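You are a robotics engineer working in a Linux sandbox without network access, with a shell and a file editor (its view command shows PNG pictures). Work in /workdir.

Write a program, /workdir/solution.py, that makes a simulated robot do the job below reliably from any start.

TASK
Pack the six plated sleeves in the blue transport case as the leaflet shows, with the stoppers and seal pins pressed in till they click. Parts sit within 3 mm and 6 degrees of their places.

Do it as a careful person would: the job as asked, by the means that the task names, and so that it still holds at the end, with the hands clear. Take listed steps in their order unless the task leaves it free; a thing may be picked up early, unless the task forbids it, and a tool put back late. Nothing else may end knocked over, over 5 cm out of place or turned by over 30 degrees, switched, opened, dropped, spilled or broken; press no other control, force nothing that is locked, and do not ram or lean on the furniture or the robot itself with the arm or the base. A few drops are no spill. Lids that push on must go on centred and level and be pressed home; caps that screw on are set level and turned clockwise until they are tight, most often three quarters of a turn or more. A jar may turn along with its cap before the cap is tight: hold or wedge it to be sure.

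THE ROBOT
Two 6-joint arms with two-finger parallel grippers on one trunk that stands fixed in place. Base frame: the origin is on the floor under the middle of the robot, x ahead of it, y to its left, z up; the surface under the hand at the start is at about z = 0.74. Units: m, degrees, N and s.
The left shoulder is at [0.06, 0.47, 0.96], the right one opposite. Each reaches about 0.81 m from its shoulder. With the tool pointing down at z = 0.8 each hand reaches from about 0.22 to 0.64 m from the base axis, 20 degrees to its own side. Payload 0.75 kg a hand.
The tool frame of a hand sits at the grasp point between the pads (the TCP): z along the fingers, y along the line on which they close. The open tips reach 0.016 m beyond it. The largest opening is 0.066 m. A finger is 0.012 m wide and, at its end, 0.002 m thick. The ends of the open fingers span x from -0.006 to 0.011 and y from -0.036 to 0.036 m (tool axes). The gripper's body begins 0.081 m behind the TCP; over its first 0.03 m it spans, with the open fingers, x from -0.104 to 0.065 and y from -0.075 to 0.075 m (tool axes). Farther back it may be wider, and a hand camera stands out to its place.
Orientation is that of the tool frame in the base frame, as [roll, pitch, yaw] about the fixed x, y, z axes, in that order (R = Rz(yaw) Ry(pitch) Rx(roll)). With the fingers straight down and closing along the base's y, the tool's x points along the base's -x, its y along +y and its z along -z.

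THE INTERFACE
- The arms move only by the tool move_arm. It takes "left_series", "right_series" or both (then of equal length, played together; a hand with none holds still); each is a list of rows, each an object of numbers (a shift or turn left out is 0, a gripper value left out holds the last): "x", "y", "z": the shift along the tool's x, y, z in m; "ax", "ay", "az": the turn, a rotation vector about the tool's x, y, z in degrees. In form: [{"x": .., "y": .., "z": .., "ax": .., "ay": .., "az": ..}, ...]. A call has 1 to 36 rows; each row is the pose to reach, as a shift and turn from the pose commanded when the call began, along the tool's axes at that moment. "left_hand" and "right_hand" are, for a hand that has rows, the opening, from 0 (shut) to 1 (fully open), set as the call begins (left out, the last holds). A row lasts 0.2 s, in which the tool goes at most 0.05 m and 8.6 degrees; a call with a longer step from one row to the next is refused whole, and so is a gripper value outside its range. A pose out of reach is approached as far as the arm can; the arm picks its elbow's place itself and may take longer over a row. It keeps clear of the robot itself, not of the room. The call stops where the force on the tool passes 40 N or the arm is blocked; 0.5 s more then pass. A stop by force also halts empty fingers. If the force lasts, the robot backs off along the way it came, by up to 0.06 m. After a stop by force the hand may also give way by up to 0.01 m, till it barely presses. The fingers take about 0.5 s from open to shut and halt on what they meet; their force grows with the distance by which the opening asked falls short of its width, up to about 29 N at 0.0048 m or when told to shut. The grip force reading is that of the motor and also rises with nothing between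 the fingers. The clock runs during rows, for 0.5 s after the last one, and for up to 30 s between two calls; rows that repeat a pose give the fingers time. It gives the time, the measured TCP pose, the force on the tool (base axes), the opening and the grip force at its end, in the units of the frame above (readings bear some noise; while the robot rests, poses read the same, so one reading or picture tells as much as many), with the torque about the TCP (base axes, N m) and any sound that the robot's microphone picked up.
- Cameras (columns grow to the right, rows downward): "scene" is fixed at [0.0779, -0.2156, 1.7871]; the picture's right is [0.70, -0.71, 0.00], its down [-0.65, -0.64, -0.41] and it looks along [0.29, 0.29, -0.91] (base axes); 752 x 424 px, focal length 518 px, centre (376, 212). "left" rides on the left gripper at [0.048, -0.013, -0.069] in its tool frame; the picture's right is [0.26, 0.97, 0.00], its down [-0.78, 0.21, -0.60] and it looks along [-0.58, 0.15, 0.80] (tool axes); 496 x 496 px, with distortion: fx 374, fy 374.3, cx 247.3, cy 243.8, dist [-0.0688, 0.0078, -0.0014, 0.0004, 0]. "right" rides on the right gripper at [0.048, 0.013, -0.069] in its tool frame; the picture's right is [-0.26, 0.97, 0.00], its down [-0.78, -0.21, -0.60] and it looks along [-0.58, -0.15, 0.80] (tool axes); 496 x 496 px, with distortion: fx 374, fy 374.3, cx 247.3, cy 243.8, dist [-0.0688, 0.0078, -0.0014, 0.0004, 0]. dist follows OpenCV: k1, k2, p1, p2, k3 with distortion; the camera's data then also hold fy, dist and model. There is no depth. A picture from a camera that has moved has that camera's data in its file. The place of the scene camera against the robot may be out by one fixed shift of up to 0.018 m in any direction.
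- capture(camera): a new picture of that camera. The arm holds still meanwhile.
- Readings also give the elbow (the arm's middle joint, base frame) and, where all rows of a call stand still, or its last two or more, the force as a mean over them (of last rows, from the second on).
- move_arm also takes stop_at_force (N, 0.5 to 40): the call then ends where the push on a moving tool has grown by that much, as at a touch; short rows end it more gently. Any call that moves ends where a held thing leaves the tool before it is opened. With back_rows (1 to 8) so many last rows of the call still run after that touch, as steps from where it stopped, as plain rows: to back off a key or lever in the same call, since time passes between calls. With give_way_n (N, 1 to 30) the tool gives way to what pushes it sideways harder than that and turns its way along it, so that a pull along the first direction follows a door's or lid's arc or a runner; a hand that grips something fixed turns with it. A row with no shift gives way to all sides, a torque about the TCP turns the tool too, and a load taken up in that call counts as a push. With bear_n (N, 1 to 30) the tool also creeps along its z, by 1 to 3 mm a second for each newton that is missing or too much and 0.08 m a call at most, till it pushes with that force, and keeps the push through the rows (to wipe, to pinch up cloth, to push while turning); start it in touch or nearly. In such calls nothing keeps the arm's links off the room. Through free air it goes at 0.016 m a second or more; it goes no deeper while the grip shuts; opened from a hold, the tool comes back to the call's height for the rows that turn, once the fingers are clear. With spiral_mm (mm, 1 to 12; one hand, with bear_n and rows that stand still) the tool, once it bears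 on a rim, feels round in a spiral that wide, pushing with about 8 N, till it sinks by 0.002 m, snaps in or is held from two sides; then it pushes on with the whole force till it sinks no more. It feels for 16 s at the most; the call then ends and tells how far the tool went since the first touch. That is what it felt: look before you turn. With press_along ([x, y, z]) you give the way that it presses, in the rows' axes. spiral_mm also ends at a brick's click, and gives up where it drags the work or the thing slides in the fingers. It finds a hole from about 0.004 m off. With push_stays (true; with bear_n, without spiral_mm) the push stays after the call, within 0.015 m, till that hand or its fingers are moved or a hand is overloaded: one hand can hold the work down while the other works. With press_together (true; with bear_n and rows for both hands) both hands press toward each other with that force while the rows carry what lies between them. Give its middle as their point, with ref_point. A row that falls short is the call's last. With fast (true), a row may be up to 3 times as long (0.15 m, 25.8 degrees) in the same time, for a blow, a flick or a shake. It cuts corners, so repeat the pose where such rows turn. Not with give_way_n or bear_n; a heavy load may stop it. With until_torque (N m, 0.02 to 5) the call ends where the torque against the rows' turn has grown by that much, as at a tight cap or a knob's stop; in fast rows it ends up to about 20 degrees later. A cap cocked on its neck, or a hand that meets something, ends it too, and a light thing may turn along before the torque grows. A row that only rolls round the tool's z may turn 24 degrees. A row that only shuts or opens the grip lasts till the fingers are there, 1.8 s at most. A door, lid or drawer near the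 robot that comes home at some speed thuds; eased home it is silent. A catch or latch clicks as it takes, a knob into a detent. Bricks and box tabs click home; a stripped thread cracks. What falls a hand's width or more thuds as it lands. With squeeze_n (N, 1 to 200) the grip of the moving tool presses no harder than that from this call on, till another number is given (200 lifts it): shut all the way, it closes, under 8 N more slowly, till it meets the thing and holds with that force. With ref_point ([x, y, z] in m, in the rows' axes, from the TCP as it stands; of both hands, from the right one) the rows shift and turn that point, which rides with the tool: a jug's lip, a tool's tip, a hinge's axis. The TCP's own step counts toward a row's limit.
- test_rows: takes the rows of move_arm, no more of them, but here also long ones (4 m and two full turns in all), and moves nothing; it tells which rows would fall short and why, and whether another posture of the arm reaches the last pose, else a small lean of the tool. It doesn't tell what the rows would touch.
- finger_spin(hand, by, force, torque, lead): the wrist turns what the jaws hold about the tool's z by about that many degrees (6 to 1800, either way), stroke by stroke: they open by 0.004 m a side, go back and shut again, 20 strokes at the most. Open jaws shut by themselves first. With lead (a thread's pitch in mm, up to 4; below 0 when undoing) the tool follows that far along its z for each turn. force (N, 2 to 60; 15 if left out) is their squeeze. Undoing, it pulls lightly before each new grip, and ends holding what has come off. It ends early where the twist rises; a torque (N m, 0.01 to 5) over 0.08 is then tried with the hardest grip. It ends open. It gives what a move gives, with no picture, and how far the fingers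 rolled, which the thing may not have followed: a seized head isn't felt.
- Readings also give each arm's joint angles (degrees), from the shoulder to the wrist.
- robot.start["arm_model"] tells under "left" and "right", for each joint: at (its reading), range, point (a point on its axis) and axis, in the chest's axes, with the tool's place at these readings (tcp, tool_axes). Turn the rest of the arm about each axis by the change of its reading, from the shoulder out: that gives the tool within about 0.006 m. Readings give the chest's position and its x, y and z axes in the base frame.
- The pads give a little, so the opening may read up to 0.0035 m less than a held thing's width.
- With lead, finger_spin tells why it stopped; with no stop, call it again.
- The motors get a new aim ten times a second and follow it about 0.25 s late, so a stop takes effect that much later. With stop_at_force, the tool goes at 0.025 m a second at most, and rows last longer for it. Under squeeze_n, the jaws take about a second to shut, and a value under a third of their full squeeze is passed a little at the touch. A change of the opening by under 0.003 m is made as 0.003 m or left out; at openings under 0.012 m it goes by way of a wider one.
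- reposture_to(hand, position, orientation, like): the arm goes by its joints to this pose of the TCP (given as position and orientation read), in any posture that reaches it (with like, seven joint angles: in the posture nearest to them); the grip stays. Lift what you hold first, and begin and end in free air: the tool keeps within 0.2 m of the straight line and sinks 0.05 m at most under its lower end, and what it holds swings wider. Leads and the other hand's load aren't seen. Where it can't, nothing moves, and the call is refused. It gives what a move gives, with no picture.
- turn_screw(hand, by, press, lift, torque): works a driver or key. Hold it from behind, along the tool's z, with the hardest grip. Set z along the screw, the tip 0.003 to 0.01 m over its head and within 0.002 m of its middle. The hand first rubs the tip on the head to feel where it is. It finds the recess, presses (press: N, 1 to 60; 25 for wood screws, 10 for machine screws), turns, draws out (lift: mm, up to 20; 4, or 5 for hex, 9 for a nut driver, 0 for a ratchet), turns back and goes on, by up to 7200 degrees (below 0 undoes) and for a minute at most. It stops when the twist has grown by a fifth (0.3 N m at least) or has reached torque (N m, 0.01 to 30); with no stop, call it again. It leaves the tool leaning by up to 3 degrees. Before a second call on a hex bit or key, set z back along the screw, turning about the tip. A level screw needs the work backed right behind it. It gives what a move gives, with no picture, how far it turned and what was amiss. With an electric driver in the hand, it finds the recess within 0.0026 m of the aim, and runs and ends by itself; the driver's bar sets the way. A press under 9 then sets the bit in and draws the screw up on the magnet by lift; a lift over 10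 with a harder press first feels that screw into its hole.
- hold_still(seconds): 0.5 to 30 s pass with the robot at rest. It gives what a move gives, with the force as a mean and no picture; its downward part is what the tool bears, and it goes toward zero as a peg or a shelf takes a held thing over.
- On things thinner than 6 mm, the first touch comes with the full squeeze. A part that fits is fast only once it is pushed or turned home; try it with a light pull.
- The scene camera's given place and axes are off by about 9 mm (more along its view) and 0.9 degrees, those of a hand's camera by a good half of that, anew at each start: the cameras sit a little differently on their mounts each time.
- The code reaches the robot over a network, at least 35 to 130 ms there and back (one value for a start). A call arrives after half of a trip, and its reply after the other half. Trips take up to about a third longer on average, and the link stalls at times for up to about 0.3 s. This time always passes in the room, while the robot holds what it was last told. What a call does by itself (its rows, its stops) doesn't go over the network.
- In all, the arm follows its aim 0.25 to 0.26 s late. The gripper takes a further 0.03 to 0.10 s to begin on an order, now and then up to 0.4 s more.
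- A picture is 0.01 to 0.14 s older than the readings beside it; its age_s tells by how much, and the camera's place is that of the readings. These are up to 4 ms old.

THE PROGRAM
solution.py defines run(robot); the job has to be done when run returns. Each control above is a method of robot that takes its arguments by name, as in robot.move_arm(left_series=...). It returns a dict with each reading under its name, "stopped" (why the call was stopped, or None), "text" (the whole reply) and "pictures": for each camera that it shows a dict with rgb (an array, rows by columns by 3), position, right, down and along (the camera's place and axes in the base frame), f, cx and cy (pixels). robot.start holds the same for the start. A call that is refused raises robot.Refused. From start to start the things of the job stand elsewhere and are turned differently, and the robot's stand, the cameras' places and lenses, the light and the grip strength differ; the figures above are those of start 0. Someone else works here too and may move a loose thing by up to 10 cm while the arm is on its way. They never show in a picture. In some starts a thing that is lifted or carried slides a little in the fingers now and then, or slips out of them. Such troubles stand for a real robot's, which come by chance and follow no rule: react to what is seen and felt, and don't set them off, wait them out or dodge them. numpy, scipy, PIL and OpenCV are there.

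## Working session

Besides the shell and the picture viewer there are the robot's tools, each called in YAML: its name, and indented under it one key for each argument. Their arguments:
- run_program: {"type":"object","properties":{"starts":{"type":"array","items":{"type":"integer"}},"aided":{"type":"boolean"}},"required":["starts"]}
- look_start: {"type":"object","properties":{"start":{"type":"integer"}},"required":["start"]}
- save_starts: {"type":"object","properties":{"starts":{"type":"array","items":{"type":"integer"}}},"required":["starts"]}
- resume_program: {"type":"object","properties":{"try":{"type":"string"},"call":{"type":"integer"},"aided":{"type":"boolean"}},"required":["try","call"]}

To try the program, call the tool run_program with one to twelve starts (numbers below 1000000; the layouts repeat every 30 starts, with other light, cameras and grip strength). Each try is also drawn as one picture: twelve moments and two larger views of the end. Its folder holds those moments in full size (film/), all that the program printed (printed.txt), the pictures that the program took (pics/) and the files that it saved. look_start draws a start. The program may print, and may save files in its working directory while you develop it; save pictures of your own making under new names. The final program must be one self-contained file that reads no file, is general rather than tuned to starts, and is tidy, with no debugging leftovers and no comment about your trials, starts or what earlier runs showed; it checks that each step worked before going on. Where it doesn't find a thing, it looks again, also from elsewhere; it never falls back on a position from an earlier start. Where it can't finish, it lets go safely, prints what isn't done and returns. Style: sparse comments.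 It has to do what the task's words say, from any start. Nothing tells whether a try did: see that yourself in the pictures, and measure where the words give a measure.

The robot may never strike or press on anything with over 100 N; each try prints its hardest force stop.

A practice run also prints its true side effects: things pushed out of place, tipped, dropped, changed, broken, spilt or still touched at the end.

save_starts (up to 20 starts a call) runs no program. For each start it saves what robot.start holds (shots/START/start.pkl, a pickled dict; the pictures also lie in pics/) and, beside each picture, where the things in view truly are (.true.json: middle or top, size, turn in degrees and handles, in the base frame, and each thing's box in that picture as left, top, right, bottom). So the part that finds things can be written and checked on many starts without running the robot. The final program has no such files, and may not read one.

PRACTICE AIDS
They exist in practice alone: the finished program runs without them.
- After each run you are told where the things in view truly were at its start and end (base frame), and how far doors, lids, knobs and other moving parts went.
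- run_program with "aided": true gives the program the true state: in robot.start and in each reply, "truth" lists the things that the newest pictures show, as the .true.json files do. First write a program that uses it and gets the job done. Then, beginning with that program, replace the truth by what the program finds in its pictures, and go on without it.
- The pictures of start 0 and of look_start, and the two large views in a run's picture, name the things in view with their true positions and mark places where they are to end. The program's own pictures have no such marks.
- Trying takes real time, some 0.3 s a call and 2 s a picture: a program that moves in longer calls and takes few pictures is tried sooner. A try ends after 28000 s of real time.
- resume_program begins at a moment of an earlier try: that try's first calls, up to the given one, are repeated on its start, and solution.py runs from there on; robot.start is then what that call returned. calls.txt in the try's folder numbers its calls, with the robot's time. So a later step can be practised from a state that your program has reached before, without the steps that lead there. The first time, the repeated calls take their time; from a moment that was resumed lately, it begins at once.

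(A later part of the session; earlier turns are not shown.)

View /workdir/v/b.png

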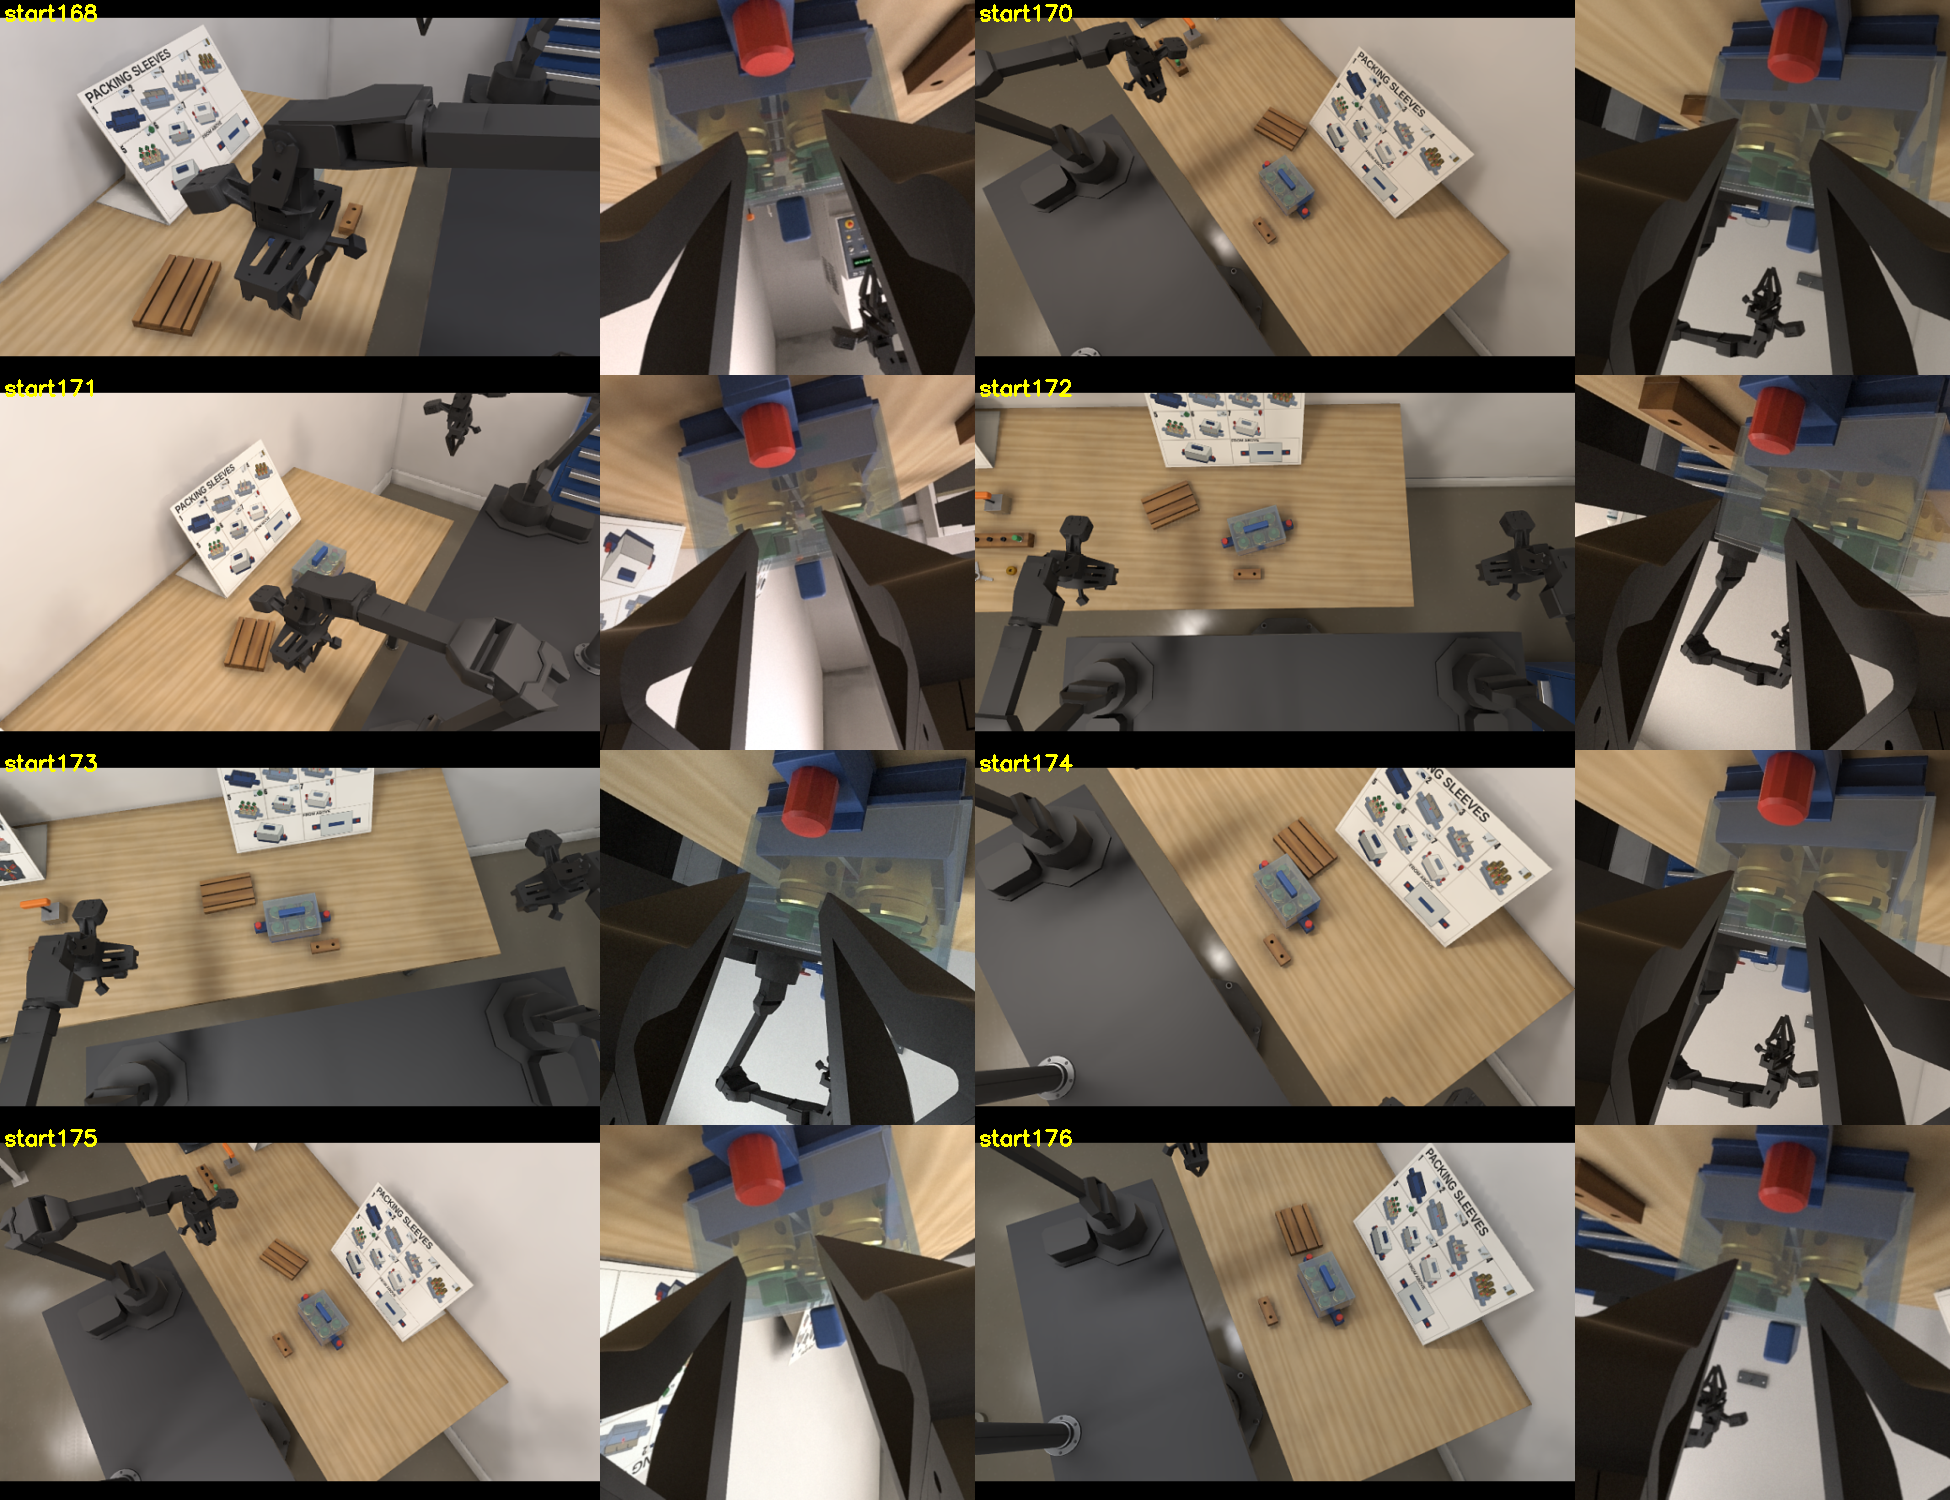

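View /workdir/v/a.png

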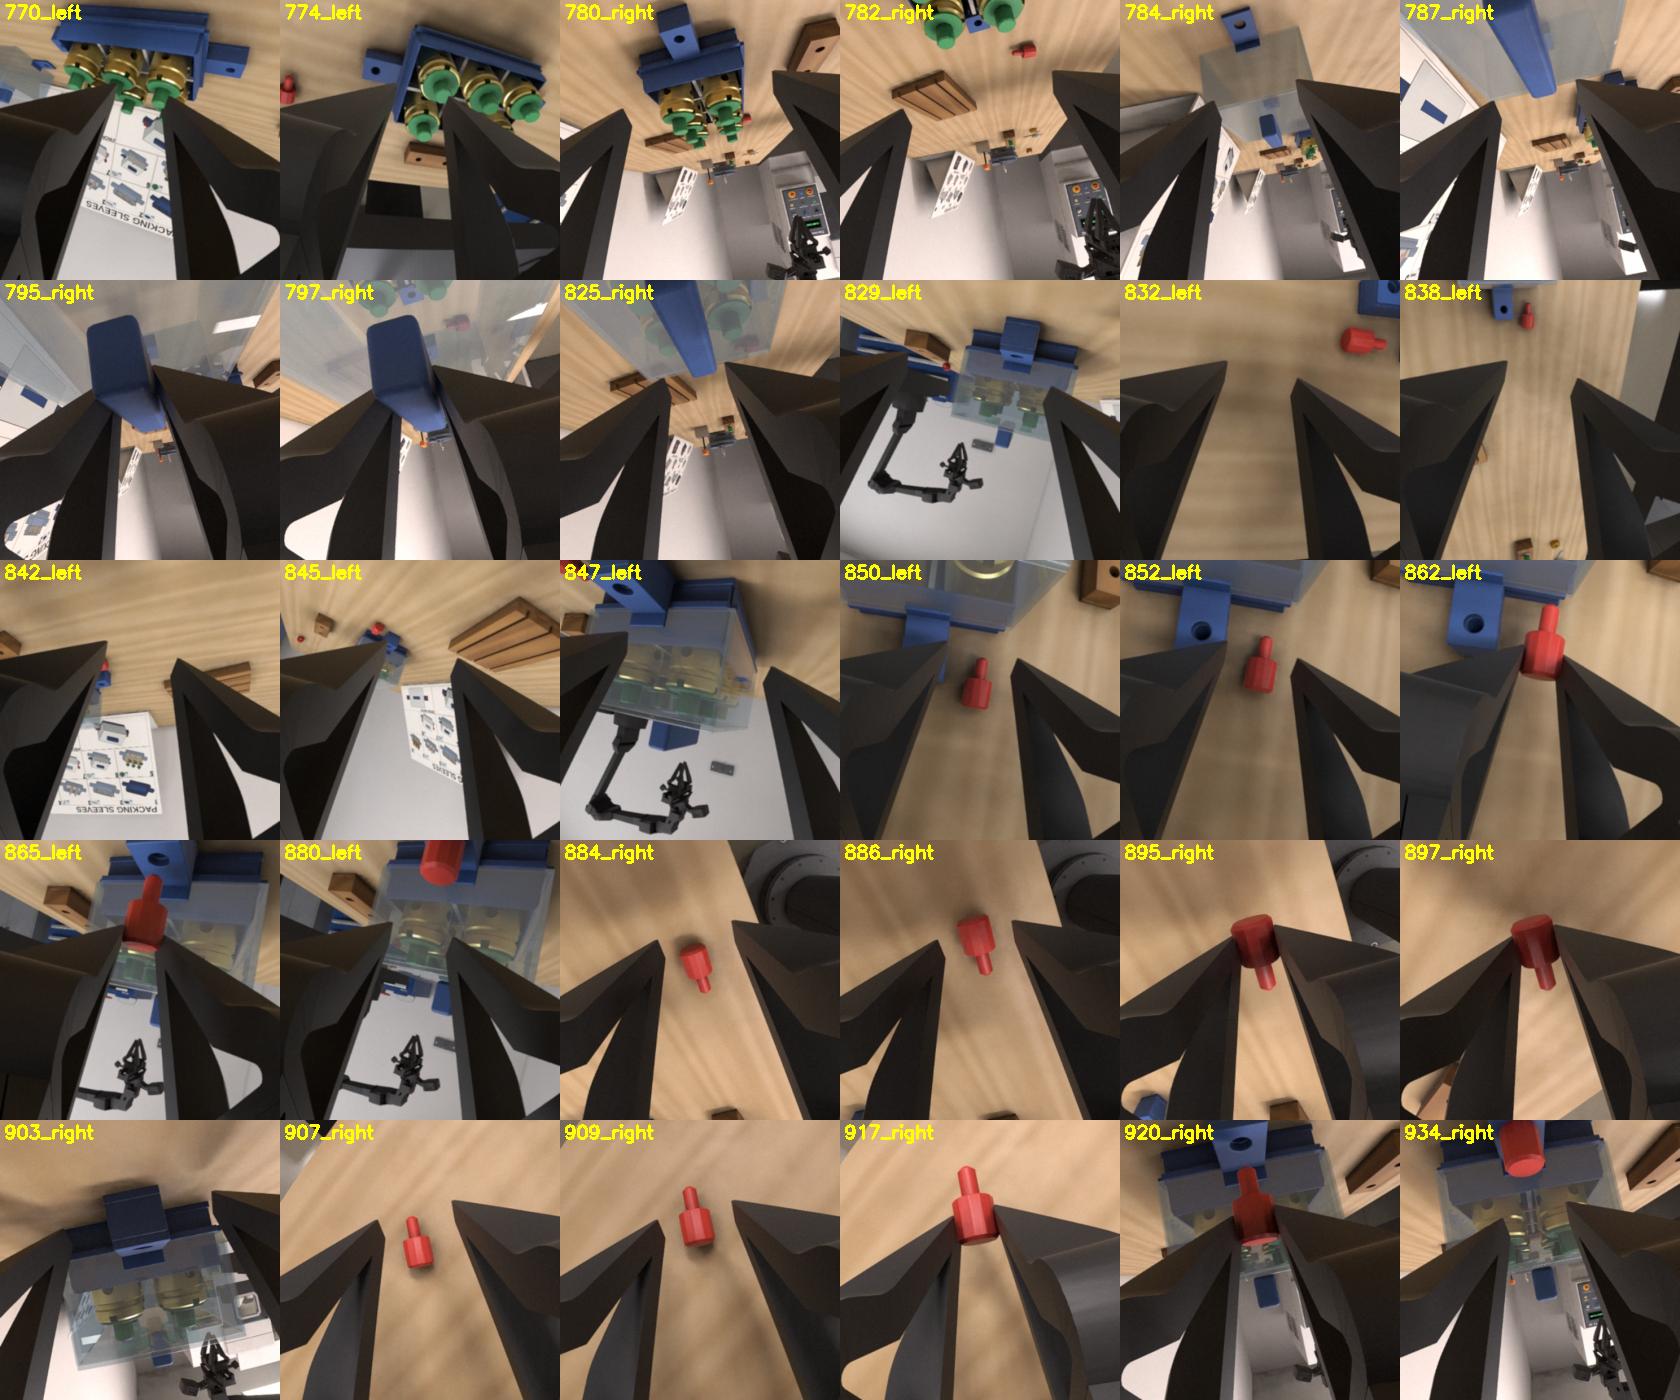

